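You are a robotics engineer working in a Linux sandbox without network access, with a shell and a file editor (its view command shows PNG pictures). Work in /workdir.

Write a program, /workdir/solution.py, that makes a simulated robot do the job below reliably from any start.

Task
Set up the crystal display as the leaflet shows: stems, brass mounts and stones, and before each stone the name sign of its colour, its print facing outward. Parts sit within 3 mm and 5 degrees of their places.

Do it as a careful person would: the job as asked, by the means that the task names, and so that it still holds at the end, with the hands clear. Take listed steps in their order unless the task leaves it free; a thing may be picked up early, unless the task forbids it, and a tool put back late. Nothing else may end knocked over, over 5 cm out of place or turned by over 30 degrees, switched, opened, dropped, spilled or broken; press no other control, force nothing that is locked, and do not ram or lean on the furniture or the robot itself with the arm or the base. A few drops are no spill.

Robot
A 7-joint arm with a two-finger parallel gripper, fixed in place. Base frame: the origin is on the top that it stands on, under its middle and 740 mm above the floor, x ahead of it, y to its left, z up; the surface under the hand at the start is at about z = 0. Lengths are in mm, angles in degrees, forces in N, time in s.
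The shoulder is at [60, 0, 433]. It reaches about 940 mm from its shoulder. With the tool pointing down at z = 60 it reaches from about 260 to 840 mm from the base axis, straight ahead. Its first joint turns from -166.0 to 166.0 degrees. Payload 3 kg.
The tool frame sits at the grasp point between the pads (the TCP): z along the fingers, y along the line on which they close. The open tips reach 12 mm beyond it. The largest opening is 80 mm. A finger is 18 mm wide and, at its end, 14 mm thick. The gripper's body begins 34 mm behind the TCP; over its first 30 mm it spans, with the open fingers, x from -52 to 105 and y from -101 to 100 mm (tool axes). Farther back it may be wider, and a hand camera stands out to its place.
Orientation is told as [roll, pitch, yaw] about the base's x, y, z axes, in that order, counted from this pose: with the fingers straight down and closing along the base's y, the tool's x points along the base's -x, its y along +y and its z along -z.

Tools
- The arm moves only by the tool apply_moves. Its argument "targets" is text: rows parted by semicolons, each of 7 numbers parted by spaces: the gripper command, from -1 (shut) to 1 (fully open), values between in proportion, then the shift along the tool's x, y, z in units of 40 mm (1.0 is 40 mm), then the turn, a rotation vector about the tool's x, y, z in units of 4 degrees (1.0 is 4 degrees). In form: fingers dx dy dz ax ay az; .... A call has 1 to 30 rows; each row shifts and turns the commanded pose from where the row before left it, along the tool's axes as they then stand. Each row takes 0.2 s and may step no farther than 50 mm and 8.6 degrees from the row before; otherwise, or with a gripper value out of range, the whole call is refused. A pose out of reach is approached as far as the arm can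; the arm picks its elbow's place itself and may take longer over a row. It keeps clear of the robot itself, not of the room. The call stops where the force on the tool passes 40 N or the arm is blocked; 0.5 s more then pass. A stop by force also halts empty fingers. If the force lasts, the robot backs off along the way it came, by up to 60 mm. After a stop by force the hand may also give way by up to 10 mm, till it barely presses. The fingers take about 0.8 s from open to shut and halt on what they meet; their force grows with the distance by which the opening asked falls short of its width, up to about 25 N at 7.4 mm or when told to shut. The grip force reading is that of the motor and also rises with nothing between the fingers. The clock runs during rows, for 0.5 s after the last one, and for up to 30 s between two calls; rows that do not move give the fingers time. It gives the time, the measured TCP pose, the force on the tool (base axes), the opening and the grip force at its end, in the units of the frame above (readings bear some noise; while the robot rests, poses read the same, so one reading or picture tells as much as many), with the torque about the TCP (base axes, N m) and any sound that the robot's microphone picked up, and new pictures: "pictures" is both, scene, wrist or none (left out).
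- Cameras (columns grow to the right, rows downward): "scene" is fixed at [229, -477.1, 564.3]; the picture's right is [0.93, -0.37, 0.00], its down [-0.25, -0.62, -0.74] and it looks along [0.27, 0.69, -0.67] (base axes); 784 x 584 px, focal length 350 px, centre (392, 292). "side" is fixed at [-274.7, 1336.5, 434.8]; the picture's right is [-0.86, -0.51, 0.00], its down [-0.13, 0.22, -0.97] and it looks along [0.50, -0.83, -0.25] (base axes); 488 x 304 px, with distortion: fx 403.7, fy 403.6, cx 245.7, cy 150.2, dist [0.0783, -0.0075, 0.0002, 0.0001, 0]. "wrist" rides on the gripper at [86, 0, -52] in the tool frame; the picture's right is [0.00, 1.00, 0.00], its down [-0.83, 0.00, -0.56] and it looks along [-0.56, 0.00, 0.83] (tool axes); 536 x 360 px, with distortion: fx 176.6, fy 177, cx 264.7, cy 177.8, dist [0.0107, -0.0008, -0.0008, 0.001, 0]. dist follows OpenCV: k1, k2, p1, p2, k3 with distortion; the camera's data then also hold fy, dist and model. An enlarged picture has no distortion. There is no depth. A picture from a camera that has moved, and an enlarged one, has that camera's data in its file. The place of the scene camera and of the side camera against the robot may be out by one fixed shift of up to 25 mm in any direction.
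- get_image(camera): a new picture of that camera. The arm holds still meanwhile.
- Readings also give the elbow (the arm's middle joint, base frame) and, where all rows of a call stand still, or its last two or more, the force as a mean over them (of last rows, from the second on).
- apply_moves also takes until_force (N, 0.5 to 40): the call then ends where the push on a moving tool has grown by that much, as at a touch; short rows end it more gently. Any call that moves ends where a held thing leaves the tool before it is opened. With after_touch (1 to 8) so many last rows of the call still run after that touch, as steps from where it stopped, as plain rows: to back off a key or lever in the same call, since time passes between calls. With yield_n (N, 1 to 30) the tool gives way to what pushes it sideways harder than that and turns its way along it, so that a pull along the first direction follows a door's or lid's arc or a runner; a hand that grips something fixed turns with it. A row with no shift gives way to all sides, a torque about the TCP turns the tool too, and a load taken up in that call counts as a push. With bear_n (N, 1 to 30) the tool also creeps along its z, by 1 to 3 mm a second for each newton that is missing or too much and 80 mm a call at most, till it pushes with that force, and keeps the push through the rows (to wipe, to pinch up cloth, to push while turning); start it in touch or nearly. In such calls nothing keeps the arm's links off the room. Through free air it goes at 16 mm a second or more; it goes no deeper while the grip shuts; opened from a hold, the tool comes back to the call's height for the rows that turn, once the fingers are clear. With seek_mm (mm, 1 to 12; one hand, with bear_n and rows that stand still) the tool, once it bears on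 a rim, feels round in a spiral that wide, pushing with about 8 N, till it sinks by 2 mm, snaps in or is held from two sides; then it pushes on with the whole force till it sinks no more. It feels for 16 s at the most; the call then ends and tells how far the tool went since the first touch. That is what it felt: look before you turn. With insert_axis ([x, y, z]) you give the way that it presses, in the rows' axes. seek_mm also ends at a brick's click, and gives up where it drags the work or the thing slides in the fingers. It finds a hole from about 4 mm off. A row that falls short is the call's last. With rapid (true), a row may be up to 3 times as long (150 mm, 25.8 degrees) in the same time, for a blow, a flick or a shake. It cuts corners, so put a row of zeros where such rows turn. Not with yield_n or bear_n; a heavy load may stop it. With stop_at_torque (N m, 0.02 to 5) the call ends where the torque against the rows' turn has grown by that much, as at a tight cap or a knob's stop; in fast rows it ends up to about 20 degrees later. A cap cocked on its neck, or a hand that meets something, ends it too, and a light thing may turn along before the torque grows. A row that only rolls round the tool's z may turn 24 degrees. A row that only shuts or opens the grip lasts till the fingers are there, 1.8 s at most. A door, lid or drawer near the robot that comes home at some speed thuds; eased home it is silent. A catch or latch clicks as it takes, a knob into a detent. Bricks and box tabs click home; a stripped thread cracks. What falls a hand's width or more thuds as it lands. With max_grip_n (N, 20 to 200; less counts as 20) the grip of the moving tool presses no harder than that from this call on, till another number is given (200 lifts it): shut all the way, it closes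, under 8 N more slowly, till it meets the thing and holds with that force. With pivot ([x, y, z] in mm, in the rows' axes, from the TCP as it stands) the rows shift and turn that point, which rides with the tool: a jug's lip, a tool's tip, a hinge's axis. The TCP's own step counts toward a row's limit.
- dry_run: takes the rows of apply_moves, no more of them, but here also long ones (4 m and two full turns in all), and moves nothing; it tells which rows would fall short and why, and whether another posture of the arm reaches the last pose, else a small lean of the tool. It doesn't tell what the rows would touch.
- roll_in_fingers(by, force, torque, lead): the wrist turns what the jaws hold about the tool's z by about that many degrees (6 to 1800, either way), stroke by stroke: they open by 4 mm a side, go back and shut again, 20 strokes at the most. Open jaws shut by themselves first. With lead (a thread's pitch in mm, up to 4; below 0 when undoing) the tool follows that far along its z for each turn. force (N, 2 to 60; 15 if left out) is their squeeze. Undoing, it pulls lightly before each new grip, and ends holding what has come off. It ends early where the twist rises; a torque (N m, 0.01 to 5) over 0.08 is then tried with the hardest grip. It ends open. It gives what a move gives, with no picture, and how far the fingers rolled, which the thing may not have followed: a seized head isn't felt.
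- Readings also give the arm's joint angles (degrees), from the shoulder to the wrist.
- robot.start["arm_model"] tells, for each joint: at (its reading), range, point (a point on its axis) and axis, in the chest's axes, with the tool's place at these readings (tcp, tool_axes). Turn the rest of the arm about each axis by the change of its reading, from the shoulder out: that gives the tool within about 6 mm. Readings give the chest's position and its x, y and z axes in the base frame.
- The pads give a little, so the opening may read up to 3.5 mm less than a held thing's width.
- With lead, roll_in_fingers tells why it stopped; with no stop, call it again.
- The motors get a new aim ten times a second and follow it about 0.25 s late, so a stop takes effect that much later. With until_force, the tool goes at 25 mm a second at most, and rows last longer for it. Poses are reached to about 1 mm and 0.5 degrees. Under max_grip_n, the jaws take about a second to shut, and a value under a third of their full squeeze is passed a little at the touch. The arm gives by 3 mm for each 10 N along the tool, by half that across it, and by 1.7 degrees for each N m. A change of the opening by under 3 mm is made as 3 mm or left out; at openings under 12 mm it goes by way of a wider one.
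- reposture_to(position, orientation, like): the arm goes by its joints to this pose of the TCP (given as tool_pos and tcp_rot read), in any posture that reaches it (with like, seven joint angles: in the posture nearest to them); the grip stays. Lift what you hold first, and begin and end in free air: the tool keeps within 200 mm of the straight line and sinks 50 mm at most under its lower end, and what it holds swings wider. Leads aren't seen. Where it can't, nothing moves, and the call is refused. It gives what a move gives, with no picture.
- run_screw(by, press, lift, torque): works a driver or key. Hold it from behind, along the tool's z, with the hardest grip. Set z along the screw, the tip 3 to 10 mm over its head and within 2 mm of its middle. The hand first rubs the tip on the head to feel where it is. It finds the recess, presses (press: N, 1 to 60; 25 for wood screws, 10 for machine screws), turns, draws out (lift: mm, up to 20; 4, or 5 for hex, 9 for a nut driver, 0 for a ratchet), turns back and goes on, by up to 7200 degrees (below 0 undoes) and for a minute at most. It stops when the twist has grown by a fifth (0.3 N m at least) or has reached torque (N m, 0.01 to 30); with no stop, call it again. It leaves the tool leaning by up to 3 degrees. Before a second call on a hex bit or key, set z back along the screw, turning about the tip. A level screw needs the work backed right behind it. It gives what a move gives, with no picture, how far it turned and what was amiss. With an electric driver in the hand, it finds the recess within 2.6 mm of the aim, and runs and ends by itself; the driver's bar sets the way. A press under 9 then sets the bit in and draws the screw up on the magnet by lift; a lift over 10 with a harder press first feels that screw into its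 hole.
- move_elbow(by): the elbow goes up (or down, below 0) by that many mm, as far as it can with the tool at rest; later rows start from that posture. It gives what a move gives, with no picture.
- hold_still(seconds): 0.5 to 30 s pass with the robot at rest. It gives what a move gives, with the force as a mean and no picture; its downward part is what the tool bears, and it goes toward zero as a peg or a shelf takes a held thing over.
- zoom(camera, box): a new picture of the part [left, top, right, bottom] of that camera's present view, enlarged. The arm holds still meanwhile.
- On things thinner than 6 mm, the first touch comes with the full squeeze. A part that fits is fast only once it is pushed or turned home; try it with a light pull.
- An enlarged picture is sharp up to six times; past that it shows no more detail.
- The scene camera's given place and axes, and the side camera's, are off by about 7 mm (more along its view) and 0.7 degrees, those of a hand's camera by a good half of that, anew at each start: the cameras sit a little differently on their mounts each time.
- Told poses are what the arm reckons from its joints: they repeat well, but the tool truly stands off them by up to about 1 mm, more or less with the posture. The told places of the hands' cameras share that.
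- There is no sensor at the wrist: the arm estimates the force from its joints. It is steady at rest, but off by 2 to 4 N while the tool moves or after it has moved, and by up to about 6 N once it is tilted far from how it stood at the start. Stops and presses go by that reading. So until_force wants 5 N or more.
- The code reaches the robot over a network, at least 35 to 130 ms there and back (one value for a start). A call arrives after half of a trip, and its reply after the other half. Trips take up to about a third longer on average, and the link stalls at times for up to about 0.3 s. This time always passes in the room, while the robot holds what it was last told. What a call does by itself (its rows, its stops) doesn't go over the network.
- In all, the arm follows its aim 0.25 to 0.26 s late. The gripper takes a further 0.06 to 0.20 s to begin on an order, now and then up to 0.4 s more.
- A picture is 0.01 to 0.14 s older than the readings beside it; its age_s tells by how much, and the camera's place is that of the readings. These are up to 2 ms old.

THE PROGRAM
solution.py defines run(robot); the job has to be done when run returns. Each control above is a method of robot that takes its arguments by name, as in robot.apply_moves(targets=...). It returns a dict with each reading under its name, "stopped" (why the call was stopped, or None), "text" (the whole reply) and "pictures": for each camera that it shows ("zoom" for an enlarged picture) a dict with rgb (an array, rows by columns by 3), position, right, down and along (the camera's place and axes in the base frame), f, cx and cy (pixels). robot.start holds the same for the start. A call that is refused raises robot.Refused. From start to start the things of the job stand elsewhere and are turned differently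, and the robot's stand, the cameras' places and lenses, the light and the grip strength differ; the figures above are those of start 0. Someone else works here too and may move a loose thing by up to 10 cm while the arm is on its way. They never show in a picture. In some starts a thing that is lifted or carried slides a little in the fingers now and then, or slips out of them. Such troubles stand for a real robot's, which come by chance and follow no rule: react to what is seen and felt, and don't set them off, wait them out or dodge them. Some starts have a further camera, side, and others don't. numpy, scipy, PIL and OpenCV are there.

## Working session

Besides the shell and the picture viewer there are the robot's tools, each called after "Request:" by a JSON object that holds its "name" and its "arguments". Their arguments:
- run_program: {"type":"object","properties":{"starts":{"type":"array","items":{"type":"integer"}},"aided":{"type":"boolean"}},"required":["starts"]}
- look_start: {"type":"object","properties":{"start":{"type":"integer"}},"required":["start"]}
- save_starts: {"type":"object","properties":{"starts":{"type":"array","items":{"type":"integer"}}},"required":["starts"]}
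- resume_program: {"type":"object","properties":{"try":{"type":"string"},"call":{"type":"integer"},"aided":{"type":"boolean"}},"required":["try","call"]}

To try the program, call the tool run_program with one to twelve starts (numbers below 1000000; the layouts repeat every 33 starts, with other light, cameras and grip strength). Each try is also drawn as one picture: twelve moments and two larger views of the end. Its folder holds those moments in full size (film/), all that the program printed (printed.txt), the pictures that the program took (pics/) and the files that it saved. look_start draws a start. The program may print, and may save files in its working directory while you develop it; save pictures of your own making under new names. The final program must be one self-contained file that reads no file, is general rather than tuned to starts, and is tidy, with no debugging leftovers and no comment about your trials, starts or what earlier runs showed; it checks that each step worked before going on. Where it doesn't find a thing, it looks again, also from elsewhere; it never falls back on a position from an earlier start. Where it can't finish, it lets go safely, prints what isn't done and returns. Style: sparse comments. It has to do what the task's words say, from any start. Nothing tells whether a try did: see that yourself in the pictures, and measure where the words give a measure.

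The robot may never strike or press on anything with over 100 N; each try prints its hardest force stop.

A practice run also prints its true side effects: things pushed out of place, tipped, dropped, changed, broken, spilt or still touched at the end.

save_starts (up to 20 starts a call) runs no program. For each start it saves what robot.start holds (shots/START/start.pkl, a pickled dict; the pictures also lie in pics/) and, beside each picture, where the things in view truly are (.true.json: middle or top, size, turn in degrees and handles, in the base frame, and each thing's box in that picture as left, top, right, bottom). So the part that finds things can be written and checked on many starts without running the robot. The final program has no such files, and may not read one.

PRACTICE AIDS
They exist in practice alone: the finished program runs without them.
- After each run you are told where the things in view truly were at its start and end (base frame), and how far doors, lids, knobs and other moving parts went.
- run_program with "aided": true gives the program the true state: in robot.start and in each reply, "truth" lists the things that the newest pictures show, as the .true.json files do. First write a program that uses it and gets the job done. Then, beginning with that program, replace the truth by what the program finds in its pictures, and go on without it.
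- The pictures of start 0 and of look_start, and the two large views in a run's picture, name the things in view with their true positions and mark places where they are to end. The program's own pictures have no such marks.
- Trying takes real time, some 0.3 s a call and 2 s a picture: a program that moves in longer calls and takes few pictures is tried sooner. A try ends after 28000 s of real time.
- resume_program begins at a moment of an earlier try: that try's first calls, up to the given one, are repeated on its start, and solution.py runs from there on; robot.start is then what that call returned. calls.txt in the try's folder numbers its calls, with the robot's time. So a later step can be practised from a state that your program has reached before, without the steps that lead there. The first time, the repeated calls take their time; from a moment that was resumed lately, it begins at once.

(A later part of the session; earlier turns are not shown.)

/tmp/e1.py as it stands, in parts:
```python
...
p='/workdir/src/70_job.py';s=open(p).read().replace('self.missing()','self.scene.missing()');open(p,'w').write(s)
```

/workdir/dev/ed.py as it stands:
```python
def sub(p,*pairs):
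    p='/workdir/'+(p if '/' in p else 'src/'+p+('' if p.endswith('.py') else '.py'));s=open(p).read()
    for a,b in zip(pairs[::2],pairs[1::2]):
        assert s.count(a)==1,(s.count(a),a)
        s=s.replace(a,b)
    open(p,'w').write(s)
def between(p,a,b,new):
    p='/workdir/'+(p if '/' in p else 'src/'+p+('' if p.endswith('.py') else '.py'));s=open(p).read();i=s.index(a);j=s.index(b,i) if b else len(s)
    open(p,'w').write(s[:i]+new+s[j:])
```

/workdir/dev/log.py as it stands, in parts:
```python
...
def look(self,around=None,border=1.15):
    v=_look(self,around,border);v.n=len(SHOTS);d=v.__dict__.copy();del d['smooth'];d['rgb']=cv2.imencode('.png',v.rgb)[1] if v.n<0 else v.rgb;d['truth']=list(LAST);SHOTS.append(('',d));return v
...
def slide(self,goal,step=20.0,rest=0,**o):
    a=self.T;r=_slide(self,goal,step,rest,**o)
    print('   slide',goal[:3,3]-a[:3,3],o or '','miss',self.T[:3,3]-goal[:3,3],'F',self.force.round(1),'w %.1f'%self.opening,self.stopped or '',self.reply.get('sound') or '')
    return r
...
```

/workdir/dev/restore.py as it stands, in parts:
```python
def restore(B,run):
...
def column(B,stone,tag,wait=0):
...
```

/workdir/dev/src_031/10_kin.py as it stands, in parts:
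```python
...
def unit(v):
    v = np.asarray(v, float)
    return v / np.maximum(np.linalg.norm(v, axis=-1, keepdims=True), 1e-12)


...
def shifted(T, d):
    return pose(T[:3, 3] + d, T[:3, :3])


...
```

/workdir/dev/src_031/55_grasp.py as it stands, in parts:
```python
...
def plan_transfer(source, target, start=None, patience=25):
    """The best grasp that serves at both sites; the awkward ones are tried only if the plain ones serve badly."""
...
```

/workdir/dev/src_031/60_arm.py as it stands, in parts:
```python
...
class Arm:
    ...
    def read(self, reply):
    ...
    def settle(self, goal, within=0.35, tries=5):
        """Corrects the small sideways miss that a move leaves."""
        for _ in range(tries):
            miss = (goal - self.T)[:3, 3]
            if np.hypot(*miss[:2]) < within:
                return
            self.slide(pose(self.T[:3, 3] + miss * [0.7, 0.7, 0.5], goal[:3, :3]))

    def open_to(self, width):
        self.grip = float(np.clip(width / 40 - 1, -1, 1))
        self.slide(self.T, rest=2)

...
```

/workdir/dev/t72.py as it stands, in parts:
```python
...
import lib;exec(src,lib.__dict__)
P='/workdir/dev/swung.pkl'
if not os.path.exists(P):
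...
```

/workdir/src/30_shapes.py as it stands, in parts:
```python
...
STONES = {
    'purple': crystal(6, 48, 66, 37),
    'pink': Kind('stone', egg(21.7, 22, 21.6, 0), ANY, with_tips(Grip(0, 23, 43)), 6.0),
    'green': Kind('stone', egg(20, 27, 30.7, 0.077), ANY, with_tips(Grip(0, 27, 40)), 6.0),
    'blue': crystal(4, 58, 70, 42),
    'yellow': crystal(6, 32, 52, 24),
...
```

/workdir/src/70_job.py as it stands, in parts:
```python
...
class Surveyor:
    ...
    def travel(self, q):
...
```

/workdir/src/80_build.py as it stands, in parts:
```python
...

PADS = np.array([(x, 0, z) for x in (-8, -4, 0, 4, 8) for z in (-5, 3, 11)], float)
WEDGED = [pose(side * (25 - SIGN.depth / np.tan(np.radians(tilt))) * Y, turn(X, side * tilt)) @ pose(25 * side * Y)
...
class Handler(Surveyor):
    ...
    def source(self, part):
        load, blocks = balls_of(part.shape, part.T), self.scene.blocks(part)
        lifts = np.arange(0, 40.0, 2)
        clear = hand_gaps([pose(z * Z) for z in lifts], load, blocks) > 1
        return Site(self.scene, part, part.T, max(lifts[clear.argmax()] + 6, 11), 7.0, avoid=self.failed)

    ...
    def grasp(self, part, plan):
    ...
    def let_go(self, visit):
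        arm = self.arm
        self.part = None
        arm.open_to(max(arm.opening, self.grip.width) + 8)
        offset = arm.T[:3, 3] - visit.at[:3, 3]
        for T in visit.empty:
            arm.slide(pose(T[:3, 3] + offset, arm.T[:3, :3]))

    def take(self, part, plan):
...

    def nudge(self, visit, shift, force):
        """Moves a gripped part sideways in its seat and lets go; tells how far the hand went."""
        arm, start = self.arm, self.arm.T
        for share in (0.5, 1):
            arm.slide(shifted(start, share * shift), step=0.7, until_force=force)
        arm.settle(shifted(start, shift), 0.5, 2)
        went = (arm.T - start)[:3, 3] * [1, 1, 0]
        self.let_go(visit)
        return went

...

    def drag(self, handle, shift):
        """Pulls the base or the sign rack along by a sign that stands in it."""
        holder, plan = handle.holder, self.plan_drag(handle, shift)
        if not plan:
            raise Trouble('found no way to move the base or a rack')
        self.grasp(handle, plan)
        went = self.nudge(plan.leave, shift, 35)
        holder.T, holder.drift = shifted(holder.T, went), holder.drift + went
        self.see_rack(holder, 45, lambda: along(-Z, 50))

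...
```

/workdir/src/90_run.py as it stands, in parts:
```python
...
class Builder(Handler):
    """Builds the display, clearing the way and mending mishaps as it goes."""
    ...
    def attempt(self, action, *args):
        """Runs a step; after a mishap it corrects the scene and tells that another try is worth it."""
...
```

```bash
cd /workdir && cat dev/log.py dev/truthlog.py dev/log2.py | cut -c1-220; cat mk.sh
```

```text
import pickle,time,traceback,sys
np.set_printoptions(suppress=True,precision=2,linewidth=160)
_look=Arm.look;SHOTS=[];IDENTS=[];FITS=[];T0=time.time()
def look(self,around=None,border=1.15):
    v=_look(self,around,border);v.n=len(SHOTS);d=v.__dict__.copy();del d['smooth'];d['rgb']=cv2.imencode('.png',v.rgb)[1] if v.n<0 else v.rgb;d['truth']=list(LAST);SHOTS.append(('',d));return v
Arm.look=look
SHAPES={id(BASE):'BASE',id(STEM_RACK):'STEM_RACK',id(SIGN_RACK):'SIGN_RACK',id(LEAFLET):'LEAFLET',id(SIGN.shape):'SIGN.shape',id(MOUNT.shape):'MOUNT.shape'}
SHAPES.update({id(k.shape):'STEMS[%d].shape'%n for n,k in STEMS.items()});SHAPES.update({id(k.shape):'STONES["%s"].shape'%n for n,k in STONES.items()})
_fit=fit
def fit(shape,T,views,ways,spread,blocks=(),trust=None,lengthwise=False):
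    f=_fit(shape,T,views,ways,spread,blocks,trust,lengthwise);who=sys._getframe(1).f_code.co_name
    if who in('refit','refined'): who=sys._getframe(2).f_code.co_name
    if who[0]!='<' and who not in('explain','count_stems','find_block','pose_of'):
        v=views[-1];name=SHAPES.get(id(shape),'?')
        FITS.append((v.n,who,name,T,f.T,np.array(ways),spread,trust,list(map(tuple,blocks)),v.T))
        A=v.tool[:3,:3].T if 'hold' in who else np.eye(3)
        print('   fit#%d %s %s score %.2f seen %.2f d'%(v.n,who,name[:14],f.score,f.seen),A@(apply(f.T,shape.middle)-apply(T,shape.middle)),A@rotvec(f.T[:3,:3]@T[:3,:3].T))
    return f
_slide=Arm.slide
def slide(self,goal,step=20.0,rest=0,**o):
    a=self.T;r=_slide(self,goal,step,rest,**o)
    print('   slide',goal[:3,3]-a[:3,3],o or '','miss',self.T[:3,3]-goal[:3,3],'F',self.force.round(1),'w %.1f'%self.opening,self.stopped or '',self.reply.get('sound') or '')
    return r
Arm.slide=slide
_hop=Arm.hop
def hop(self,q):
    if not hasattr(self.robot,'_rp'):
        rp=self.robot._rp=self.robot.reposture_to
        def wrapped(**k):
            try: return rp(**k)
            except Exception as e: print('   REFUSED',e,self.q.round(),np.round(k['like']),np.round(k['position']),np.round(k['orientation']));raise
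        self.robot.reposture_to=wrapped
    r=_hop(self,q)
    if not r or abs(self.q-q).max()>10: print('   hop',r,(self.q-q).round(),self.stopped)
    return r
Arm.hop=hop
def dump(S):
    sc=S.scene
    pickle.dump((SHOTS,S.arm.error,dict(table=sc.table,mat=sc.mat,things=[t.T for t in sc.things],parts=[(p.kind.name,p.shape.height,p.colour,p.T) for p in sc.parts]),FITS,IDENTS),open('shots.pkl','wb'))
    print('END real %.0f clock %.0f'%(time.time()-T0,S.arm.reply['clock']));print('\n'*3000)
_ex=Scene.explain
def explain(self,blob,views,*a):
    s,t=_ex(self,blob,views,*a)
    if len(views)==1 and t: print('   blob#%d'%blob.view.n,blob.colour,'%.2f'%s,t,t.T[:3,3].round(1),round(yaw_of(t.T)),'tilt %d'%angle(t.T[:3,2],Z))
    return s,t
Scene.explain=explain
_pm=Surveyor.print_misses
def pm(self,sign,view):
    r=_pm(self,sign,view);print('   print#%d'%view.n,None if r is None else r.round(2));return r
Surveyor.print_misses=pm

KNOWN={};TILT={};LAST=[]
def true_of(kind,colour,p):
    c=[t for t in LAST if kind.name in t['name'] and (colour or '') in t['name']]
    return min(c,key=lambda t:np.linalg.norm(t['centre']-p)) if c else None
def versus(kind,colour,T):
    m=apply(T,kind.shape.middle);t=true_of(kind,colour,m)
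    return 'err %s lean %.0f/%d'%((m-t['centre']).round(1),lean_of(T),t['tilt']) if t else 'lean %.0f/?'%lean_of(T)
def watch(robot):
    def note(r):
        if r.get('truth'): LAST[:]=r['truth']
        for t in r.get('truth') or []:
            c=np.array(t['centre']);L=KNOWN.setdefault(t['name'],[])
            if not L or min(np.linalg.norm(c-p) for p in L)>3:
                if L: print('      truth',t['name'],c,'yaw',t['yaw'],'tilt',t['tilt'])
                L.append(c)
            if 'sign' in t['name'] and abs(c[2]-40)<2:
                if abs(t['tilt']-TILT.get(t['name'],0))>1: print('TILT',t['name'],t['tilt'],'t=%.0f'%r.get('clock',0));TILT[t['name']]=t['tilt']
    note(robot.start)
    for name in ('zoom','get_image','apply_moves','reposture_to'):
        def mk(f,name):
            def g(**k):
                r=f(**k);note(r)
                if 'heard' in r['text'] or 'sound' in r['text'] or 'microph' in r['text']: print('      SOUND',{k:v for k,v in r.items() if 'sound' in k or 'hear' in k})
                return r
            return g
        setattr(robot,name,mk(getattr(robot,name),name))

def _wrap(cls,name,before=None,after=None):
    f=getattr(cls,name)
    def g(self,*a,**k):
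        if before: before(self,*a)
        r=f(self,*a,**k)
        if after: after(self,r,*a)
        return r
    setattr(cls,name,g)
clock=lambda s:'t=%.0f'%s.arm.reply['clock']
_wrap(Handler,'grasp',lambda s,p,plan:print('TAKE',p,p.T[:3,3].round(),'cost %.1f'%plan.cost,tuple(plan.grip),'tilt %d/%d'%(angle(plan.take.at[:3,2],-Z),angle(plan.leave.at[:3,2],-Z)),'lean %d'%lean_of(p.T),clock(s)))
_wrap(Handler,'put',lambda s,h,seat:print('PUT',s.part,((h.T@seat) if h else seat)[:3,3].round(1),'on',(h if h.kind else 'block') if h else 'mat',clock(s)))
_wrap(Handler,'feel_in',None,lambda s,r,mouth,home,n:print('FEEL',s.part,r,(s.arm.T-mouth)[:3,3],'toolx',mouth[:2,0].round(1),'pecks',PECKS[0]))
_wrap(Handler,'hold_in',None,lambda s,r,v:print('SLID' if r else 'HOLD',[w.n for w in v],s.part,s.held[:3,3].round(1),versus(s.part.kind,s.part.colour,s.part.T)))
_wrap(Handler,'gauge',lambda s,m:setattr(s,'_h',s.held),lambda s,r,m:print('SQUARED',len(SHOTS),s.part,'moved',(inv(s._h)@s.held)[:3,3].round(1),versus(SIGN,s.part.colour,s.part.T)))
_wrap(Handler,'sits',None,lambda s,r,p,v:print('SITS' if r else 'NOTSITS',p,(p.T-p.home)[:3,3]+(p.T-p.home)[:3,:3]@p.shape.middle,'lean %.1f'%lean_of(p.T),'sway %.1f'%np.linalg.norm(p.sway),[w.n for w in v],versus(p.kind
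_wrap(Handler,'stroke',lambda s,p,q,st:print('STROKE',p,(st[2]-st[1])[:3,3].round(1),'tilt %d'%angle(st[1][:3,2],-Z),clock(s)))
_wrap(Handler,'nudge',None,lambda s,r,v,d,f:print('SHOVE',d.round(1),'went',r.round(1)))
_wrap(Handler,'drag',lambda s,h,d:print('DRAG',h,d,h.holder.T[:3,3],yaw_of(h.holder.T)),lambda s,r,h,d:print('DRAGGED',h.holder.T[:3,3],yaw_of(h.holder.T)))
_wrap(Surveyor,'notice',None,lambda s,r,v:r and print('NOTICE #%d'%v.n,s.scene.parts[-1],s.scene.parts[-1].T[:3,3].round()))
_wrap(Surveyor,'search',lambda s,k,c:print('SEARCH',k.name,c,'#%d'%len(SHOTS),clock(s)),lambda s,r,k,c:print('SEARCHED',r,'#%d'%len(SHOTS)))
_wrap(Surveyor,'read_sign',None,lambda s,r,p,v:print('READ' if len(v)>1 or p.unread else '  read',p,'unread' if p.unread else 'read','lean %.0f'%lean_of(p.T),'front',-p.T[:3,0].round(1)))
_wrap(Handler,'push',None,lambda s,r,p,*a:print('PUSH',p,r,p.middle.round()))
_wrap(Builder,'rescue',lambda s,p,o:print('RESCUE',p,'real %.0f'%(time.time()-T0)))
_wrap(Builder,'dig_out',lambda s,p,*o:print('DIG',p,'real %.0f'%(time.time()-T0)))
def snap(sc): return dict(table=sc.table,mat=sc.mat,things=[t.T for t in sc.things],parts=[(p.kind.name,p.shape.height,p.colour,p.T) for p in sc.parts])
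def ident(sc,r,kind,spot,bd):
    m=apply(r[2],kind.shape.middle);colour=next((c for c,k in STONES.items() if k is kind),None)
    print('IDENT #%d'%bd[0].view.n,kind.name,colour or '','score %.2f ov %.2f'%r[:2],m.round(),versus(kind,colour,r[2]))
    IDENTS.append(([b.view.n for b in bd],spot,(kind.name,kind.shape.height,colour),snap(sc),r,true_of(kind,colour,m)))
_wrap(Scene,'pose_of',None,ident)
_wrap(Surveyor,'forget',lambda s,p:print('FORGET',p,p.T[:3,3].round(),clock(s)))
_wrap(Surveyor,'take_stock',None,lambda s,r:print('STOCK',r,'base',s.scene.base.T[:3,3],yaw_of(s.scene.base.T),[(str(p),p.T[:2,3].round().tolist()) for p in s.scene.parts if not p.holder],clock(s)))
PECKS=[0];BUILDER=[];_nt=next_try
def next_try(tried,spread):
    PECKS[0]=len(tried)+1;return _nt(tried,spread)
def evaluate(B):
    B.arm.robot.get_image(camera='scene');bad=[];Bi=inv(B.scene.base.T);goals=[]
    for p in B.places:
        T=p.seat;q=p
        while q.below: q=q.below;T=q.seat@T
        goals.append((p.kind.name,p.colour,apply(T,p.kind.shape.middle)))
    worst=0
    for t in LAST:
        c=apply(Bi,t['centre']);g=[c-m for k,col,m in goals if k in t['name'] and (col or '') in t['name']]
        if g:
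            d=min(g,key=np.linalg.norm);worst=max(worst,np.linalg.norm(d))
            if np.linalg.norm(d)>2.4 or t['tilt']>3 or ('sign' in t['name'] and abs(wrap(t['yaw']+90-yaw_of(B.scene.base.T)))>4): bad.append((t['name'],d.round(1).tolist(),t['tilt']))
    print('FINAL',[(t['name'],t['centre'],t['yaw'],t['tilt']) for t in LAST])
    print('EVAL',len(LAST),'worst %.1f'%worst,bad or 'OK')
def run(robot):
    watch(robot);B=Builder(robot);BUILDER[:]=[B]
    try:
        try: B.build()
        except Trouble as t: print('Not done:',t)
        B.finish();print('BASE',B.scene.base.T[:3,3],yaw_of(B.scene.base.T));evaluate(B)
    except Exception: print(traceback.format_exc())
    dump(B)
#!/bin/sh
cd /workdir; cat src/*.py dev/log.py dev/truthlog.py dev/log2.py $1 > solution.py; python -m pyflakes solution.py 2>/dev/null | grep -v -E 'redefinition|multiple imports'; python -c "import ast;ast.parse(open('solution.py').read())"
```

```bash
cd /workdir && grep -v '^$' runs/037_start184/printed.txt | head -70 | cut -c1-170
```

```text
      truth brass mount [286. 136.  74.] yaw 42.0 tilt 0
      truth brass mount [330.  91. 104.] yaw -3.0 tilt 0
      truth medium brass stem [417.   4.  59.] yaw -90.0 tilt 0
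      truth brass mount [417.   3. 105.] yaw -55.0 tilt 0
   slide [0. 0. 0.]  miss [ 0.1  0.  -0.2] F [ 1.4 -1.9  0.1] w 59.7  
   fit#0 check_seat BASE score 0.84 seen 0.31 d [-0.58 -1.42 -0.08] [ 0.    0.   -0.02]
COL start stone [ 1.64 -2.42] mount [ 0.42 -1.87] true [375.0, 45.0, 170.0]
   fit#1 check_seat BASE score 0.84 seen 0.36 d [-0.28  0.06 -0.25] [0.   0.   0.01]
COL +20s stone [ 1.44 -2.65] mount [ 0.45 -2.01] true [375.0, 45.0, 170.0]
TAKE green stone [375.  44. 142.] cost 2.2 (0, 27, 40, 1.0, 0.0, (0, 6), 0.0, 0.0) tilt 10/10 lean 0 t=1214
   slide [0. 0. 0.]  miss [0.1 0.1 0. ] F [ 2.5 -0.5 -1. ] w 53.7  
   fit#3 check_seat BASE score 0.82 seen 0.15 d [ 0.27 -0.16  0.14] [0.   0.   0.04]
   fit#3 measure STONES["green" score 0.72 seen 0.78 d [ 1.05 -2.38 -0.31] [0. 0. 0.]
   slide [ -0.37  -0.45 -20.26] {'until_force': 10} miss [-0.43 -0.05  0.26] F [-0.3 -0.2  0.1] w 53.7  
   fit#4 check_seat BASE score 0.84 seen 0.12 d [ 0.25 -0.32  0.17] [0.   0.   0.03]
   fit#4 measure STONES["green" score 0.71 seen 0.76 d [ 0.81 -2.28 -0.37] [0. 0. 0.]
   slide [ -7.26  -0.13 -43.81] {'until_force': 10} miss [-0.54 -0.67 -0.39] F [ 0.7  0.7 -0.1] w 53.7  
   slide [0.38 0.47 0.19]  miss [0.82 0.83 0.01] F [ 0.6 -1.5  0.5] w 53.7  
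   slide [-0.46 -0.44  0.09]  miss [-0.74 -0.56  0.41] F [-0.8  0.  -0.2] w 53.7  
   slide [0. 0. 0.]  miss [0.  0.4 0.3] F [-0.8 -0.1  0. ] w 38.9  
COL gripped at [ 0.91  1.76 -0.  ] bias (0, 0) lift 0
   slide [-0.91 -1.76  0.  ]  miss [ 0.51  0.46 -0.1 ] F [0.2 0.5 0.9] w 38.9  
   slide [-0.36 -0.32  0.05]  miss [-0.04 -0.98  0.05] F [-0.9  0.7  0.5] w 38.9  
   slide [-0.08  0.59  0.  ]  miss [-0.32  0.21  0.  ] F [-0.2 -0.3 -0.1] w 38.9  
COL released at [-0.28 -0.04 -0.  ] 0.0
   slide [0. 0. 0.]  miss [ 0.1  0.1 -0.1] F [-1.5  0.7 -0.2] w 47.8  
   slide [ 7.7  -0.03 43.66]  miss [-0.6   0.03  0.14] F [ 1.3 -0.1 -1.1] w 47.8  
   slide [ 0.6  -0.03 19.86]  miss [ 0.2   0.43 -0.06] F [-0.7  0.4 -1.4] w 47.8  
   fit#5 check_seat BASE score 0.84 seen 0.33 d [-0.7   0.4  -0.24] [ 0.    0.   -0.09]
COL after stone [ 1.24 -2.15] mount [-4.69 -0.17] true [375.0, 46.0, 170.0]
   fit#6 check_seat BASE score 0.83 seen 0.38 d [ 0.07  0.11 -0.05] [0.   0.   0.02]
COL +10s stone [ 1.11 -2.17] mount [-4.75 -0.24] true [375.0, 46.0, 170.0]
   fit#7 check_seat BASE score 0.83 seen 0.38 d [ 0.04 -0.08  0.  ] [0.   0.   0.01]
COL +40s stone [ 1.1  -2.12] mount [-4.8  -0.16] true [375.0, 46.0, 170.0]
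TAKE green stone [374.  45. 142.] cost 2.2 (0, 27, 40, 1.0, 0.0, (0, 6), 0.0, 0.0) tilt 10/10 lean 0 t=1252
   slide [0. 0. 0.]  miss [ 0.  -0.1 -0.1] F [-0.7  0.2 -1.4] w 53.7  
   fit#9 check_seat BASE score 0.82 seen 0.15 d [0.56 0.01 0.19] [0.   0.   0.04]
   fit#9 measure STONES["green" score 0.71 seen 0.78 d [ 0.76 -1.94 -0.29] [0. 0. 0.]
   slide [  0.08   0.13 -20.  ] {'until_force': 10} miss [-0.28  0.07 -0.4 ] F [ 0.3 -0.9 -2.4] w 53.7  
   fit#10 check_seat BASE score 0.84 seen 0.11 d [-0.12 -0.54  0.15] [ 0.    0.   -0.02]
   fit#10 measure STONES["green" score 0.73 seen 0.77 d [ 0.66 -1.69 -0.34] [0. 0. 0.]
   slide [ -7.64  -0.33 -43.16] {'until_force': 10} miss [-0.16  0.63  0.66] F [ 2.1  0.6 -1.6] w 53.7  
   slide [ 0.11 -0.44 -0.33]  miss [ 0.39 -0.46 -0.87] F [0.5 2.1 0. ] w 53.7  
   slide [0. 0. 0.]  miss [0.1 0.1 0.1] F [0.5 2.1 0.2] w 38.6  
COL gripped at [ 0.67  1.66 -0.  ] bias (0, 0) lift 3
   slide [-0.67 -1.66  0.  ]  miss [0.07 0.46 0.1 ] F [ 1.4  0.4 -0.3] w 38.6  
   slide [-0.05 -0.32 -0.05]  miss [-0.55 -0.78  0.15] F [ 1.5  0.3 -0.1] w 38.6  
   slide [ 0.37  0.45 -0.1 ]  miss [-0.07  0.05  0.  ] F [ 0.2 -0.6  0.3] w 38.6  
      truth green malachite stone [375.  47. 173.] yaw 174.0 tilt 0
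   slide [0.23 0.14 2.9 ]  miss [ 0.77  0.36 -0.5 ] F [ 0.7  1.5 -2.7] w 38.6  
   slide [-0.54 -0.25  0.25]  miss [-0.56  0.15  0.35] F [ 0.5  0.4 -3.2] w 38.6  
   slide [ 0.23 -0.18 -0.05]  miss [-0.23  0.18 -0.05] F [ 0.6  0.4 -3.2] w 38.6  
   slide [ 0.23 -0.18  0.  ]  miss [-0.23  0.18  0.  ] F [ 0.5  0.4 -3.3] w 38.6  
   slide [ 0.23 -0.18  0.  ]  miss [ 0.67 -0.92 -0.2 ] F [-0.3  1.2 -2.4] w 38.6  
   slide [-0.4   0.59  0.1 ]  miss [0.1  0.51 0.5 ] F [-0.5 -0.3 -1.4] w 38.6  
   slide [ 0.  0. -3.] {'until_force': 6} miss [-0.5  0.  -0.2] F [-0.4 -0.2 -0.7] w 38.6  
COL released at [-0.23  0.26 -0.  ] 0.2
   slide [0. 0. 0.]  miss [0. 0. 0.] F [-0.9 -1.4  1.2] w 48.6  
   slide [ 7.7  -0.03 43.66]  miss [-0.3  -0.97  0.04] F [ 0.3 -0.8  0.7] w 48.6  
   slide [ 0.3   0.97 19.96]  miss [0.7  0.73 0.24] F [-0.3  0.4 -0.8] w 48.6  
   fit#11 check_seat BASE score 0.85 seen 0.36 d [-0.54  0.62  0.  ] [ 0.    0.   -0.03]
COL after stone [ 1.02 -3.39] mount [ 0.49 -1.94] true [375.0, 45.0, 170.0]
   fit#12 check_seat BASE score 0.83 seen 0.37 d [ 0.43 -0.22  0.04] [0.   0.   0.02]
COL +10s stone [ 0.95 -3.18] mount [ 0.33 -1.77] true [375.0, 45.0, 170.0]
   fit#13 check_seat BASE score 0.85 seen 0.36 d [-0.17  0.1  -0.11] [ 0.    0.   -0.01]
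COL +40s stone [ 0.99 -3.26] mount [ 0.42 -1.89] true [375.0, 45.0, 170.0]
TAKE green stone [374.  44. 142.] cost 2.2 (0, 27, 40, 1.0, 0.0, (0, 6), 0.0, 0.0) tilt 10/10 lean 0 t=1317
   slide [0. 0. 0.]  miss [-0.4  0.1  0.2] F [ 0.  -0.2 -0.8] w 53.7  
   fit#15 check_seat BASE score 0.82 seen 0.15 d [ 0.23 -0.35  0.04] [0.   0.   0.07]
   fit#15 measure STONES["green" score 0.69 seen 0.78 d [ 0.61 -2.95 -0.26] [0. 0. 0.]
```

```bash
cd /workdir && cat > /tmp/ed1.py <<'EOF'
import sys; sys.path.insert(0,'/workdir/dev')
from ed import *
between('80_build','    def nudge(self, visit, shift, force):','    def drag(self, handle, shift):','''    def nudge(self, shift, force):
        """Moves a gripped part sideways in its seat; tells how far the hand went."""
        arm, start = self.arm, self.arm.T
        for share in (0.5, 1):
            arm.slide(shifted(start, share * shift), step=0.7, until_force=force)
        arm.settle(shifted(start, shift), 0.4, 3)
        return (arm.T - start)[:3, 3] * [1, 1, 0]

    def centre(self, stone):
        """Sets a stone in anew, a little to the other side, as long as its weight bends the column off its place."""
        arm, aim = self.arm, np.zeros(3)
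        for allowed in CENTRE:
            here = self.source(stone)
            plan = np.linalg.norm(stone.offset) > allowed and plan_transfer(here, here, arm.q)
            if not plan:
                return
            aim = 0.5 * aim - min(0.4 * np.linalg.norm(stone.offset), 1.1) * unit(stone.offset)
            held = self.grasp(stone, plan)
            stone.T = arm.T @ held
            self.nudge(aim - stone.offset + 3 * Z, 10)
            arm.slide(shifted(arm.T, -3 * Z), step=0.6, until_force=6)
            self.let_go(plan.take)
            self.confirm(stone, [arm.look(stone.points, 1.6)])

''')
sub('80_build','''        went = self.nudge(plan.leave, shift, 35)
''','''        went = self.nudge(shift, 35)
        self.let_go(plan.leave)
''','''PADS = np.array''','''CENTRE = (1.7, 1.8, 2.0, 2.2, 2.4)
PADS = np.array''')
EOF
python /tmp/ed1.py && cat dev/ed.py && grep -n "nudge" src/*.py dev/log*.py | cut -c1-200
sed -i "s/lambda s,r,v,d,f:print('SHOVE'/lambda s,r,d,f:print('SHOVE'/" dev/log2.py
cat > dev/e46.py <<'EOF'

RUN='036_start184'
def build(self):
    restore(self,RUN);arm=self.arm
    global CENTRE
    for colour in ('green','pink','blue'):
        stone=next(p for p in self.scene.parts if p.kind is STONES[colour])
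        here=self.source(stone);plan=plan_transfer(here,here,arm.q);arm.open_to(60)
        if not plan: print('COL no plan',colour);continue
        self.travel(plan.take.q_empty)
        column(self,stone,'start '+colour)
        _c=self.confirm
        def confirm(p,v):
            _c(p,v);o=p.offset;T=p.T;column(self,p,'after %s'%o[:2],5);p.T=shifted(p.home,o)
        self.confirm=confirm
        for _ in range(2 if colour=='green' else 1):
            CENTRE=(0,1.0,1.2) if colour=='green' else (0,1.2)
            self.attempt(self.centre,stone);print('COL --')
        del self.confirm
Builder.build=build
EOF
./mk.sh "dev/restore.py dev/e46.py"
```

```text
def sub(p,*pairs):
    p='/workdir/'+(p if '/' in p else 'src/'+p+('' if p.endswith('.py') else '.py'));s=open(p).read()
    for a,b in zip(pairs[::2],pairs[1::2]):
        assert s.count(a)==1,(s.count(a),a)
        s=s.replace(a,b)
    open(p,'w').write(s)
def between(p,a,b,new):
    p='/workdir/'+(p if '/' in p else 'src/'+p+('' if p.endswith('.py') else '.py'));s=open(p).read();i=s.index(a);j=s.index(b,i) if b else len(s)
    open(p,'w').write(s[:i]+new+s[j:])
src/80_build.py:396:    def nudge(self, shift, force):
src/80_build.py:415:            self.nudge(aim - stone.offset + 3 * Z, 10)
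src/80_build.py:426:        went = self.nudge(shift, 35)
dev/log2.py:18:_wrap(Handler,'nudge',None,lambda s,r,v,d,f:print('SHOVE',d.round(1),'went',r.round(1)))
```

```bash
cd /workdir && python - <<'EOF'
s=open('dev/e46.py').read()
s=s.replace("RUN='036_start184'\n","import glob\n").replace("restore(self,RUN);","RUN=min(glob.glob('/workdir/runs/036_start*'),key=lambda d:abs(float(open(d+'/calls.txt').read().split('\\n')[-2].split()[1])-self.arm.reply['clock'])).split('/')[-1];print('COL',RUN);restore(self,RUN);")
open('dev/e46.py','w').write(s)
EOF
./mk.sh "dev/restore.py dev/e46.py"; tail -2 runs/036_start177/calls.txt; ls -d runs/036*
```

```text
824 1160.7 s apply_moves
825 1160.8 s get_image
runs/036_start174
runs/036_start175
runs/036_start176
runs/036_start177
runs/036_start178
runs/036_start179
runs/036_start180
runs/036_start181
runs/036_start182
runs/036_start183
runs/036_start184
runs/036_start199
```

Request:
{"name": "resume_program", "arguments": {"try": "036_start184", "call": 802, "aided": true}}

```text
start 184: the program ran to its end; ended at 1363 s after 114 calls; force stops 0; side effects: none; picture: runs/038_start184/film.png
truly, at the start (base frame, mm): short brass stem middle [265.0, 315.0, 42.0], turned -45.0 degrees; brass mount middle [185.0, 530.0, 13.0], turned 60.0 degrees; purple amethyst stone middle [678.0, -166.0, 33.0], turned 52.0 degrees; purple name sign middle [571.0, -65.0, 28.0], turned -46.0 degrees; medium brass stem middle [194.0, 385.0, 57.0], turned -45.0 degrees; brass mount middle [170.0, 184.0, 13.0], turned -18.0 degrees; pink rose quartz stone middle [432.0, -213.0, 22.0], turned 22.0 degrees; pink name sign middle [628.0, -9.0, 28.0], turned -46.0 degrees; long brass stem middle [159.0, 421.0,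 72.0], turned -45.0 degrees; brass mount middle [65.0, 391.0, 13.0], turned -75.0 degrees; green malachite stone middle [323.0, -199.0, 29.0], turned 130.0 degrees; green name sign middle [514.0, -121.0, 28.0], turned -46.0 degrees; medium brass stem middle [301.0, 279.0, 57.0], turned -45.0 degrees; brass mount middle [415.0, 497.0, 13.0], turned 30.0 degrees; blue lapis stone middle [612.0, -243.0, 35.0], turned 39.0 degrees; blue name sign middle [599.0, -37.0, 28.0], turned -46.0 degrees
truly, at the end (base frame, mm): short brass stem middle [461.0, -39.0, 44.0], turned -150.0 degrees; brass mount middle [373.0, 47.0, 134.0], turned -15.0 degrees; purple amethyst stone middle [287.0, 137.0, 114.0], turned 75.0 degrees; purple name sign middle [248.0, 99.0, 40.0], turned -45.0 degrees; medium brass stem middle [330.0, 91.0, 59.0], turned -60.0 degrees; brass mount middle [286.0, 136.0, 74.0], turned 42.0 degrees; pink rose quartz stone middle [329.0, 92.0, 133.0], turned 53.0 degrees; pink name sign middle [293.0, 56.0, 40.0], turned -45.0 degrees; long brass stem middle [373.0, 47.0, 74.0], turned -120.0 degrees; brass mount middle [330.0, 91.0, 104.0], turned -3.0 degrees; green malachite stone middle [374.0, 47.0, 170.0], turned 174.0 degrees; green name sign middle [336.0, 12.0, 40.0], turned -45.0 degrees; medium brass stem middle [417.0, 4.0, 59.0], turned -90.0 degrees; brass mount middle [417.0, 4.0, 105.0], turned -55.0 degrees; blue lapis stone middle [417.0, 4.0, 147.0], turned 45.0 degrees; blue name sign middle [381.0, -33.0, 40.0], turned -45.0 degrees
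```

Request:
{"name": "resume_program", "arguments": {"try": "036_start177", "call": 824, "aided": true}}

```text
start 177: the program ran to its end; ended at 1352 s after 144 calls; force stops 0; side effects: none; picture: runs/039_start177/film.png
truly, at the start (base frame, mm): short brass stem middle [297.0, 239.0, 42.0], turned -49.0 degrees; brass mount middle [255.0, -15.0, 13.0], turned 87.0 degrees; purple amethyst stone middle [823.0, -120.0, 33.0], turned 11.0 degrees; purple name sign middle [641.0, -192.0, 28.0], turned -47.0 degrees; medium brass stem middle [232.0, 315.0, 57.0], turned -49.0 degrees; brass mount middle [280.0, 394.0, 13.0], turned 79.0 degrees; pink rose quartz stone middle [886.0, -182.0, 22.0], turned 101.0 degrees; pink name sign middle [699.0, -138.0, 28.0], turned -47.0 degrees; long brass stem middle [199.0, 353.0, 72.0], turned -49.0 degrees; brass mount middle [173.0, 217.0, 13.0], turned 50.0 degrees; green malachite stone middle [680.0, -304.0, 29.0], turned -87.0 degrees; green name sign middle [582.0, -247.0, 28.0], turned -47.0 degrees; medium brass stem middle [329.0, 201.0, 57.0], turned -49.0 degrees; brass mount middle [439.0, 109.0, 13.0], turned -173.0 degrees; blue lapis stone middle [409.0, -235.0, 35.0], turned 158.0 degrees; blue name sign middle [670.0, -165.0, 28.0], turned -47.0 degrees
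truly, at the end (base frame, mm): short brass stem middle [531.0, -110.0, 44.0], turned 180.0 degrees; brass mount middle [531.0, -111.0, 74.0], turned 102.0 degrees; purple amethyst stone middle [357.0, 65.0, 114.0], turned -165.0 degrees; purple name sign middle [320.0, 28.0, 40.0], turned -45.0 degrees; medium brass stem middle [400.0, 21.0, 59.0], turned -30.0 degrees; brass mount middle [444.0, -23.0, 134.0], turned 3.0 degrees; pink rose quartz stone middle [400.0, 21.0, 133.0], turned -95.0 degrees; pink name sign middle [364.0, -16.0, 40.0], turned -45.0 degrees; long brass stem middle [444.0, -22.0, 74.0], turned -120.0 degrees; brass mount middle [401.0, 21.0, 105.0], turned 4.0 degrees; green malachite stone middle [444.0, -24.0, 170.0], turned -57.0 degrees; green name sign middle [407.0, -60.0, 40.0], turned -45.0 degrees; medium brass stem middle [488.0, -66.0, 59.0], turned -89.0 degrees; brass mount middle [356.0, 65.0, 74.0], turned 172.0 degrees; blue lapis stone middle [487.0, -66.0, 147.0], turned 135.0 degrees; blue name sign middle [451.0, -103.0, 40.0], turned -45.0 degrees
```

```bash
cd /workdir && grep -h -E 'COL|Trouble|Error' runs/038*/printed.txt runs/039*/printed.txt | sed 's/mount.*true/true/' | cut -c1-150
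```

```text
COL 036_start184
COL start green stone [ 1.71 -2.39] true [375.0, 45.0, 170.0]
COL after [-0.78  0.04] stone [-0.63 -0.2 ] true [373.0, 48.0, 170.0]
COL --
COL after [-0.52 -1.04] stone [-0.51 -1.64] true [373.0, 46.0, 170.0]
COL after [ 0.31 -0.63] stone [ 0.74 -1.14] true [374.0, 47.0, 170.0]
COL --
COL start pink stone [ 0.61 -1.38] true [330.0, 90.0, 133.0]
COL after [-0.35  0.4 ] stone [-0.62  0.28] true [329.0, 92.0, 133.0]
COL --
COL start blue stone [-0.61 -1.76] true [417.0, 2.0, 147.0]
COL after [-0.33  0.84] stone [-0.36  0.58] true [417.0, 4.0, 147.0]
COL --
COL 036_start177
COL start green stone [ 0.91 -2.19] true [445.0, -25.0, 170.0]
COL after [-0.31  1.05] stone [0.09 1.48] true [444.0, -22.0, 170.0]
COL after [ 1.12 -1.92] stone [ 1.56 -1.99] true [446.0, -25.0, 170.0]
COL after [-0.76  1.33] stone [-0.53  1.62] true [443.0, -21.0, 170.0]
COL --
COL after [0.27 0.99] stone [0.26 0.99] true [444.0, -22.0, 170.0]
COL after [-0.6  -0.66] stone [-0.37 -0.64] true [444.0, -24.0, 170.0]
COL --
COL start pink stone [ 1.38 -0.47] true [402.0, 20.0, 133.0]
COL after [-0.04  0.07] stone [-0.15  0.12] true [400.0, 21.0, 133.0]
COL --
COL start blue stone [ 0.29 -0.97] true [488.0, -68.0, 147.0]
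COL after [-0.3   0.72] stone [-0.55  0.53] true [487.0, -66.0, 147.0]
COL --
```

```bash
cd /workdir && grep -v '^$' runs/036_start184/printed.txt | tail -42 | cut -c1-170
```

```text
   fit#192 measure STONES["green" score 0.73 seen 1.51 d [-0.07  0.01 -0.23] [ 0.64 -0.31  0.06]
SITS green stone [ 0.27 -1.14 -0.23] lean 1.1 sway 1.7 [191, 192] err [-0.8 -0.2  0.6] lean 1/0
   fit#193 check_seat BASE score 0.86 seen 0.29 d [ 0.6  -0.76 -0.29] [ 0.    0.   -0.05]
   fit#194 check_seat BASE score 0.83 seen 0.56 d [0.56 0.12 0.77] [ 0.    0.   -0.03]
   fit#194 measure SIGN.shape score 0.70 seen 0.63 d [-0.21 -0.3   0.03] [0. 0. 0.]
   fit#194 measure SIGN.shape score 0.68 seen 0.61 d [-0.15 -0.2  -0.01] [ 0.57 -0.57 -0.  ]
   fit#194 sits SIGN.shape score 0.69 seen 0.61 d [ 0.   -0.01 -0.02] [0. 0. 0.]
SITS purple sign [-0.15 -0.2  -0.01] lean 0.8 sway 0.5 [193, 194] err [ 1.6 -0.6  0.2] lean 1/0
   fit#194 measure SIGN.shape score 0.63 seen 0.52 d [-0.3   0.2   0.02] [0. 0. 0.]
   fit#194 measure SIGN.shape score 0.63 seen 0.52 d [-0.28  0.17  0.01] [ 0.17 -0.17  0.  ]
   fit#194 sits SIGN.shape score 0.59 seen 0.52 d [-0.09  0.06  0.01] [0. 0. 0.]
SITS pink sign [-0.28  0.17  0.01] lean 0.2 sway 0.3 [193, 194] err [ 0.2 -1.2  0.3] lean 0/0
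   fit#194 measure STONES["purple score 0.65 seen 1.57 d [ 0.88  0.75 -0.25] [0. 0. 0.]
   fit#194 measure STONES["purple score 0.63 seen 1.56 d [ 0.98  0.77 -0.  ] [-0.47  0.6  -0.  ]
   fit#194 measure STONES["purple score 0.66 seen 1.56 d [-0.12 -0.05 -0.4 ] [ 0.15 -0.35  0.06]
SITS purple stone [ 0.85  0.72 -0.4 ] lean 0.4 sway 1.3 [193, 194] err [ 0.5 -1.1  1. ] lean 0/0
   fit#194 measure STONES["pink"] score 0.92 seen 1.51 d [ 0.72 -1.53  0.08] [0. 0. 0.]
   fit#194 measure STONES["pink"] score 0.92 seen 1.51 d [ 0.69 -1.63 -0.  ] [ 0.83  0.35 -0.  ]
   fit#194 measure STONES["pink"] score 0.92 seen 1.51 d [0.05 0.05 0.1 ] [-0.07  0.13  0.05]
SITS pink stone [ 0.74 -1.58  0.1 ] lean 0.9 sway 2.1 [193, 194] err [ 1.1 -0.3  1.3] lean 1/0
TAKE blue stone [417.   1. 112.] cost 1.8 (45, 42, 20.9, 0.0, 0.0, (0, 0), 0.0, 0.0) tilt 19/19 lean 0 t=1176
   slide [0. 0. 0.]  miss [ 0.3 -0.1  0.1] F [0.9 0.2 0.2] w 34.8  
   fit#196 check_seat BASE score 0.82 seen 0.17 d [-0.19  1.01 -0.05] [0.   0.   0.03]
   fit#196 measure STONES["blue"] score 0.72 seen 0.84 d [-0.51 -1.73 -0.19] [0. 0. 0.]
   slide [ -0.29   0.93 -19.68] {'until_force': 10} miss [-0.31 -0.03  0.38] F [-1.7 -1.1  1.6] w 34.8  
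   fit#197 check_seat BASE score 0.79 seen 0.16 d [ 0.15  0.11 -0.25] [ 0.    0.   -0.04]
   fit#197 measure STONES["blue"] score 0.74 seen 0.84 d [-0.66 -1.76 -0.23] [0. 0. 0.]
   slide [-15.55   0.12 -44.19] {'until_force': 10} miss [ 0.15 -0.52  0.29] F [0.9 0.4 0.2] w 34.8  
   slide [0. 0. 0.]  miss [0.  0.1 0. ] F [0.9 0.5 0.6] w 20.5  
   slide [0.27 0.86 0.  ] {'until_force': 8} miss [-0.27 -0.86  0.  ] F [1.  0.5 0.5] w 20.5  
   slide [0.53 1.73 0.  ] {'until_force': 8} miss [-0.13 -0.03  0.2 ] F [ 0.7 -0.4  2.2] w 20.5  
   slide [0. 0. 0.]  miss [-0.3  1.  -0.4] F [-0.7 -0.1 -0.7] w 28.6  
   slide [15.77 -0.22 43.54]  miss [0.13 0.22 0.06] F [ 1.  -1.1  0.1] w 28.6  
   slide [-0.13 -0.22 19.94]  miss [ 0.33 -0.18  0.26] F [-1.4 -1.1 -2.1] w 28.6  
SHOVE [0.5 1.7 0. ] went [0.4 1.7 0. ]
   fit#198 measure STONES["blue"] score 0.72 seen 0.84 d [-0.6 -1.7 -0.2] [0. 0. 0.]
SITS blue stone [-0.6 -1.7 -0.2] lean 0.0 sway 1.8 [198] err [ 0.1  0.7 -0.1] lean 0/0
   slide [  0.    0.  102.2] {'until_force': 10} miss [ 0.4 -0.3  0.2] F [ 1.4 -1.9  0.1] w 28.6  
BASE [361.25  35.68  -0.06] 44.804244920269504
FINAL [('short brass stem', [461.0, -39.0, 44.0], -150.0, 0), ('brass mount', [374.0, 46.0, 135.0], -14.0, 1), ('purple amethyst stone', [287.0, 137.0, 114.0], 75.0, 0), 
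EVAL 16 worst 3.6 [('pink rose quartz stone', [-1.9, -1.4, -0.9], 0), ('green malachite stone', [-1.7, -3.1, -1.0], 1), ('blue lapis stone', [-2.2, -1.2, -0.1], 0)]
END real 1283 clock 1205
```

```bash
cd /workdir && cat > /tmp/ed1.py <<'EOF'
import sys; sys.path.insert(0,'/workdir/dev')
from ed import *
sub('80_build','''            aim = 0.5 * aim - min(0.4 * np.linalg.norm(stone.offset), 1.1) * unit(stone.offset)
            held = self.grasp(stone, plan)
''','''            held = self.grasp(stone, plan)
            aim = 0.8 * aim - min(0.3 * np.linalg.norm(stone.offset), 0.8) * unit(stone.offset)
''')
EOF
python /tmp/ed1.py && ./mk.sh "dev/restore.py dev/e46.py" && echo ok
```

```text
ok
```

Request:
{"name": "resume_program", "arguments": {"try": "036_start177", "call": 824, "aided": true}}

```text
start 177: the program ran to its end; ended at 1305 s after 110 calls; force stops 0; side effects: none; picture: runs/040_start177/film.png
truly, at the start (base frame, mm): short brass stem middle [297.0, 239.0, 42.0], turned -49.0 degrees; brass mount middle [255.0, -15.0, 13.0], turned 87.0 degrees; purple amethyst stone middle [823.0, -120.0, 33.0], turned 11.0 degrees; purple name sign middle [641.0, -192.0, 28.0], turned -47.0 degrees; medium brass stem middle [232.0, 315.0, 57.0], turned -49.0 degrees; brass mount middle [280.0, 394.0, 13.0], turned 79.0 degrees; pink rose quartz stone middle [886.0, -182.0, 22.0], turned 101.0 degrees; pink name sign middle [699.0, -138.0, 28.0], turned -47.0 degrees; long brass stem middle [199.0, 353.0, 72.0], turned -49.0 degrees; brass mount middle [173.0, 217.0, 13.0], turned 50.0 degrees; green malachite stone middle [680.0, -304.0, 29.0], turned -87.0 degrees; green name sign middle [582.0, -247.0, 28.0], turned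 -47.0 degrees; medium brass stem middle [329.0, 201.0, 57.0], turned -49.0 degrees; brass mount middle [439.0, 109.0, 13.0], turned -173.0 degrees; blue lapis stone middle [409.0, -235.0, 35.0], turned 158.0 degrees; blue name sign middle [670.0, -165.0, 28.0], turned -47.0 degrees
truly, at the end (base frame, mm): short brass stem middle [531.0, -110.0, 44.0], turned 180.0 degrees; brass mount middle [531.0, -111.0, 74.0], turned 102.0 degrees; purple amethyst stone middle [357.0, 65.0, 114.0], turned -165.0 degrees; purple name sign middle [320.0, 28.0, 40.0], turned -45.0 degrees; medium brass stem middle [400.0, 21.0, 59.0], turned -30.0 degrees; brass mount middle [444.0, -23.0, 134.0], turned 3.0 degrees; pink rose quartz stone middle [400.0, 21.0, 133.0], turned -95.0 degrees; pink name sign middle [364.0, -16.0, 40.0], turned -45.0 degrees; long brass stem middle [444.0, -22.0, 74.0], turned -120.0 degrees; brass mount middle [401.0, 21.0, 104.0], turned 4.0 degrees; green malachite stone middle [444.0, -23.0, 170.0], turned -57.0 degrees; green name sign middle [407.0, -60.0, 40.0], turned -45.0 degrees; medium brass stem middle [488.0, -66.0, 59.0], turned -89.0 degrees; brass mount middle [356.0, 65.0, 74.0], turned 172.0 degrees; blue lapis stone middle [488.0, -67.0, 147.0], turned 135.0 degrees; blue name sign middle [451.0, -103.0, 40.0], turned -45.0 degrees
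```

Request:
{"name": "resume_program", "arguments": {"try": "036_start181", "call": 757, "aided": true}}

```text
start 181: the program ran to its end; ended at 1263 s after 110 calls; force stops 0; side effects: none; picture: runs/041_start181/film.png
truly, at the start (base frame, mm): short brass stem middle [691.0, 152.0, 42.0], turned -132.0 degrees; brass mount middle [456.0, -37.0, 13.0], turned 4.0 degrees; purple amethyst stone middle [226.0, -345.0, 33.0], turned 57.0 degrees; purple name sign middle [244.0, -109.0, 28.0], turned -137.0 degrees; medium brass stem middle [758.0, 226.0, 57.0], turned -132.0 degrees; brass mount middle [529.0, 60.0, 13.0], turned -102.0 degrees; pink name sign middle [299.0, -167.0, 28.0], turned -137.0 degrees; long brass stem middle [791.0, 263.0, 72.0], turned -132.0 degrees; brass mount middle [667.0, 245.0, 13.0], turned 144.0 degrees; green malachite stone middle [112.0, -185.0, 29.0], turned -15.0 degrees; green name sign middle [189.0, -51.0, 28.0], turned -137.0 degrees; medium brass stem middle [657.0, 115.0, 57.0], turned -132.0 degrees; brass mount middle [783.0, 87.0, 13.0], turned -85.0 degrees; blue lapis stone middle [336.0, -361.0, 35.0], turned -147.0 degrees; blue name sign middle [271.0, -138.0, 28.0], turned -137.0 degrees; short brass stem middle [724.0, 189.0, 42.0], turned -132.0 degrees
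truly, at the end (base frame, mm): short brass stem middle [314.0, -37.0, 44.0], turned 45.0 degrees; brass mount middle [314.0, -37.0, 75.0], turned 4.0 degrees; purple amethyst stone middle [489.0, 138.0, 114.0], turned -135.0 degrees; purple name sign middle [452.0, 175.0, 40.0], turned -135.0 degrees; medium brass stem middle [446.0, 95.0, 59.0], turned -150.0 degrees; brass mount middle [490.0, 138.0, 74.0], turned -73.0 degrees; pink rose quartz stone middle [446.0, 94.0, 133.0], turned 110.0 degrees; pink name sign middle [409.0, 132.0, 40.0], turned -135.0 degrees; long brass stem middle [402.0, 50.0, 74.0], turned 60.0 degrees; brass mount middle [358.0, 7.0, 105.0], turned -6.0 degrees; green malachite stone middle [402.0, 50.0, 170.0], turned 59.0 degrees; green name sign middle [365.0, 87.0, 40.0], turned -135.0 degrees; medium brass stem middle [358.0, 7.0, 59.0], turned 60.0 degrees; brass mount middle [402.0, 51.0, 134.0], turned -70.0 degrees; blue lapis stone middle [357.0, 7.0, 147.0], turned -45.0 degrees; blue name sign middle [321.0, 44.0, 40.0], turned -135.0 degrees
```

Request:
{"name": "resume_program", "arguments": {"try": "036_start183", "call": 732, "aided": true}}

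```text
start 183: the program ran to its end; ended at 1302 s after 96 calls; force stops 0; side effects: none; picture: runs/042_start183/film.png
truly, at the start (base frame, mm): short brass stem middle [310.0, 35.0, 42.0], turned -90.0 degrees; brass mount middle [24.0, -214.0, 13.0], turned -2.0 degrees; purple amethyst stone middle [241.0, -572.0, 33.0], turned -87.0 degrees; purple name sign middle [207.0, -460.0, 28.0], turned -93.0 degrees; medium brass stem middle [310.0, 135.0, 57.0], turned -90.0 degrees; brass mount middle [323.0, -98.0, 13.0], turned -114.0 degrees; pink rose quartz stone middle [240.0, -758.0, 22.0], turned -26.0 degrees; pink name sign middle [287.0, -465.0, 28.0], turned -93.0 degrees; long brass stem middle [310.0, 185.0, 72.0], turned -90.0 degrees; brass mount middle [235.0, 235.0, 13.0], turned 88.0 degrees; green malachite stone middle [364.0, -582.0, 29.0], turned -170.0 degrees; green name sign middle [127.0, -456.0, 28.0], turned -93.0 degrees; medium brass stem middle [310.0, -15.0, 57.0], turned -90.0 degrees; brass mount middle [411.0, 205.0, 13.0], turned 113.0 degrees; blue lapis stone middle [220.0, -639.0, 35.0], turned -106.0 degrees; blue name sign middle [247.0, -462.0, 28.0], turned -93.0 degrees
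truly, at the end (base frame, mm): short brass stem middle [225.0, -365.0, 44.0], turned -149.0 degrees; brass mount middle [225.0, -365.0, 75.0], turned 51.0 degrees; purple amethyst stone middle [222.0, -117.0, 114.0], turned -89.0 degrees; purple name sign middle [169.0, -118.0, 40.0], turned -89.0 degrees; medium brass stem middle [222.0, -179.0, 59.0], turned -104.0 degrees; brass mount middle [221.0, -117.0, 74.0], turned -130.0 degrees; pink rose quartz stone middle [221.0, -179.0, 133.0], turned 138.0 degrees; pink name sign middle [170.0, -180.0, 40.0], turned -89.0 degrees; long brass stem middle [223.0, -241.0, 74.0], turned 166.0 degrees; brass mount middle [224.0, -303.0, 105.0], turned -47.0 degrees; green malachite stone middle [223.0, -241.0, 170.0], turned -65.0 degrees; green name sign middle [171.0, -242.0, 40.0], turned -89.0 degrees; medium brass stem middle [224.0, -303.0, 59.0], turned -150.0 degrees; brass mount middle [223.0, -241.0, 134.0], turned 23.0 degrees; blue lapis stone middle [224.0, -302.0, 147.0], turned -89.0 degrees; blue name sign middle [172.0, -304.0, 40.0], turned -89.0 degrees
```

```bash
cd /workdir && grep -h -E 'COL|Trouble|Error' runs/04[0-2]*/printed.txt | sed 's/mount.*true/true/' | cut -c1-150
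```

```text
COL 036_start177
COL start green stone [ 1.04 -2.23] true [445.0, -25.0, 170.0]
COL after [0.31 0.79] stone [0.73 0.94] true [445.0, -22.0, 170.0]
COL --
COL after [-0.26 -1.86] stone [ 0.1  -1.54] true [444.0, -24.0, 170.0]
COL after [-0.55 -0.14] stone [ 0.06 -0.24] true [444.0, -23.0, 170.0]
COL --
COL start pink stone [ 1.36 -0.51] true [402.0, 20.0, 133.0]
COL after [-0.22  0.04] stone [-0.25  0.08] true [400.0, 21.0, 133.0]
COL --
COL start blue stone [ 0.25 -1.01] true [488.0, -68.0, 147.0]
COL after [0.36 0.13] stone [0.12 0.01] true [488.0, -67.0, 147.0]
COL --
COL 036_start181
COL start green stone [1.25 0.27] true [403.0, 51.0, 170.0]
COL after [-1.11 -0.12] stone [-1.03 -0.06] true [401.0, 51.0, 170.0]
COL after [-0.38 -0.35] stone [-0.43 -0.47] true [402.0, 50.0, 170.0]
COL --
COL after [-0.3  -0.22] stone [-0.17 -0.69] true [402.0, 50.0, 170.0]
COL --
COL start pink stone [1.34 0.2 ] true [447.0, 95.0, 133.0]
COL after [ 0.18 -0.54] stone [-0.08 -0.64] true [446.0, 94.0, 133.0]
COL --
COL start blue stone [ 0.69 -0.24] true [359.0, 6.0, 147.0]
COL after [-0.73 -0.13] stone [-0.7  0.1] true [357.0, 7.0, 147.0]
COL --
COL 036_start183
COL start green stone [ 0.32 -0.73] true [223.0, -242.0, 170.0]
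COL after [ 0.2  -0.38] stone [ 0.43 -0.53] true [223.0, -241.0, 170.0]
COL --
COL after [-0.    0.41] stone [0.58 0.15] true [223.0, -241.0, 170.0]
COL --
COL start pink stone [ 0.17 -0.45] true [222.0, -180.0, 133.0]
COL after [-0.52  0.72] stone [-0.56  0.63] true [221.0, -179.0, 133.0]
COL --
COL start blue stone [-0.93 -1.39] true [223.0, -304.0, 147.0]
COL after [0.29 0.78] stone [0.15 0.82] true [224.0, -302.0, 147.0]
COL --
```

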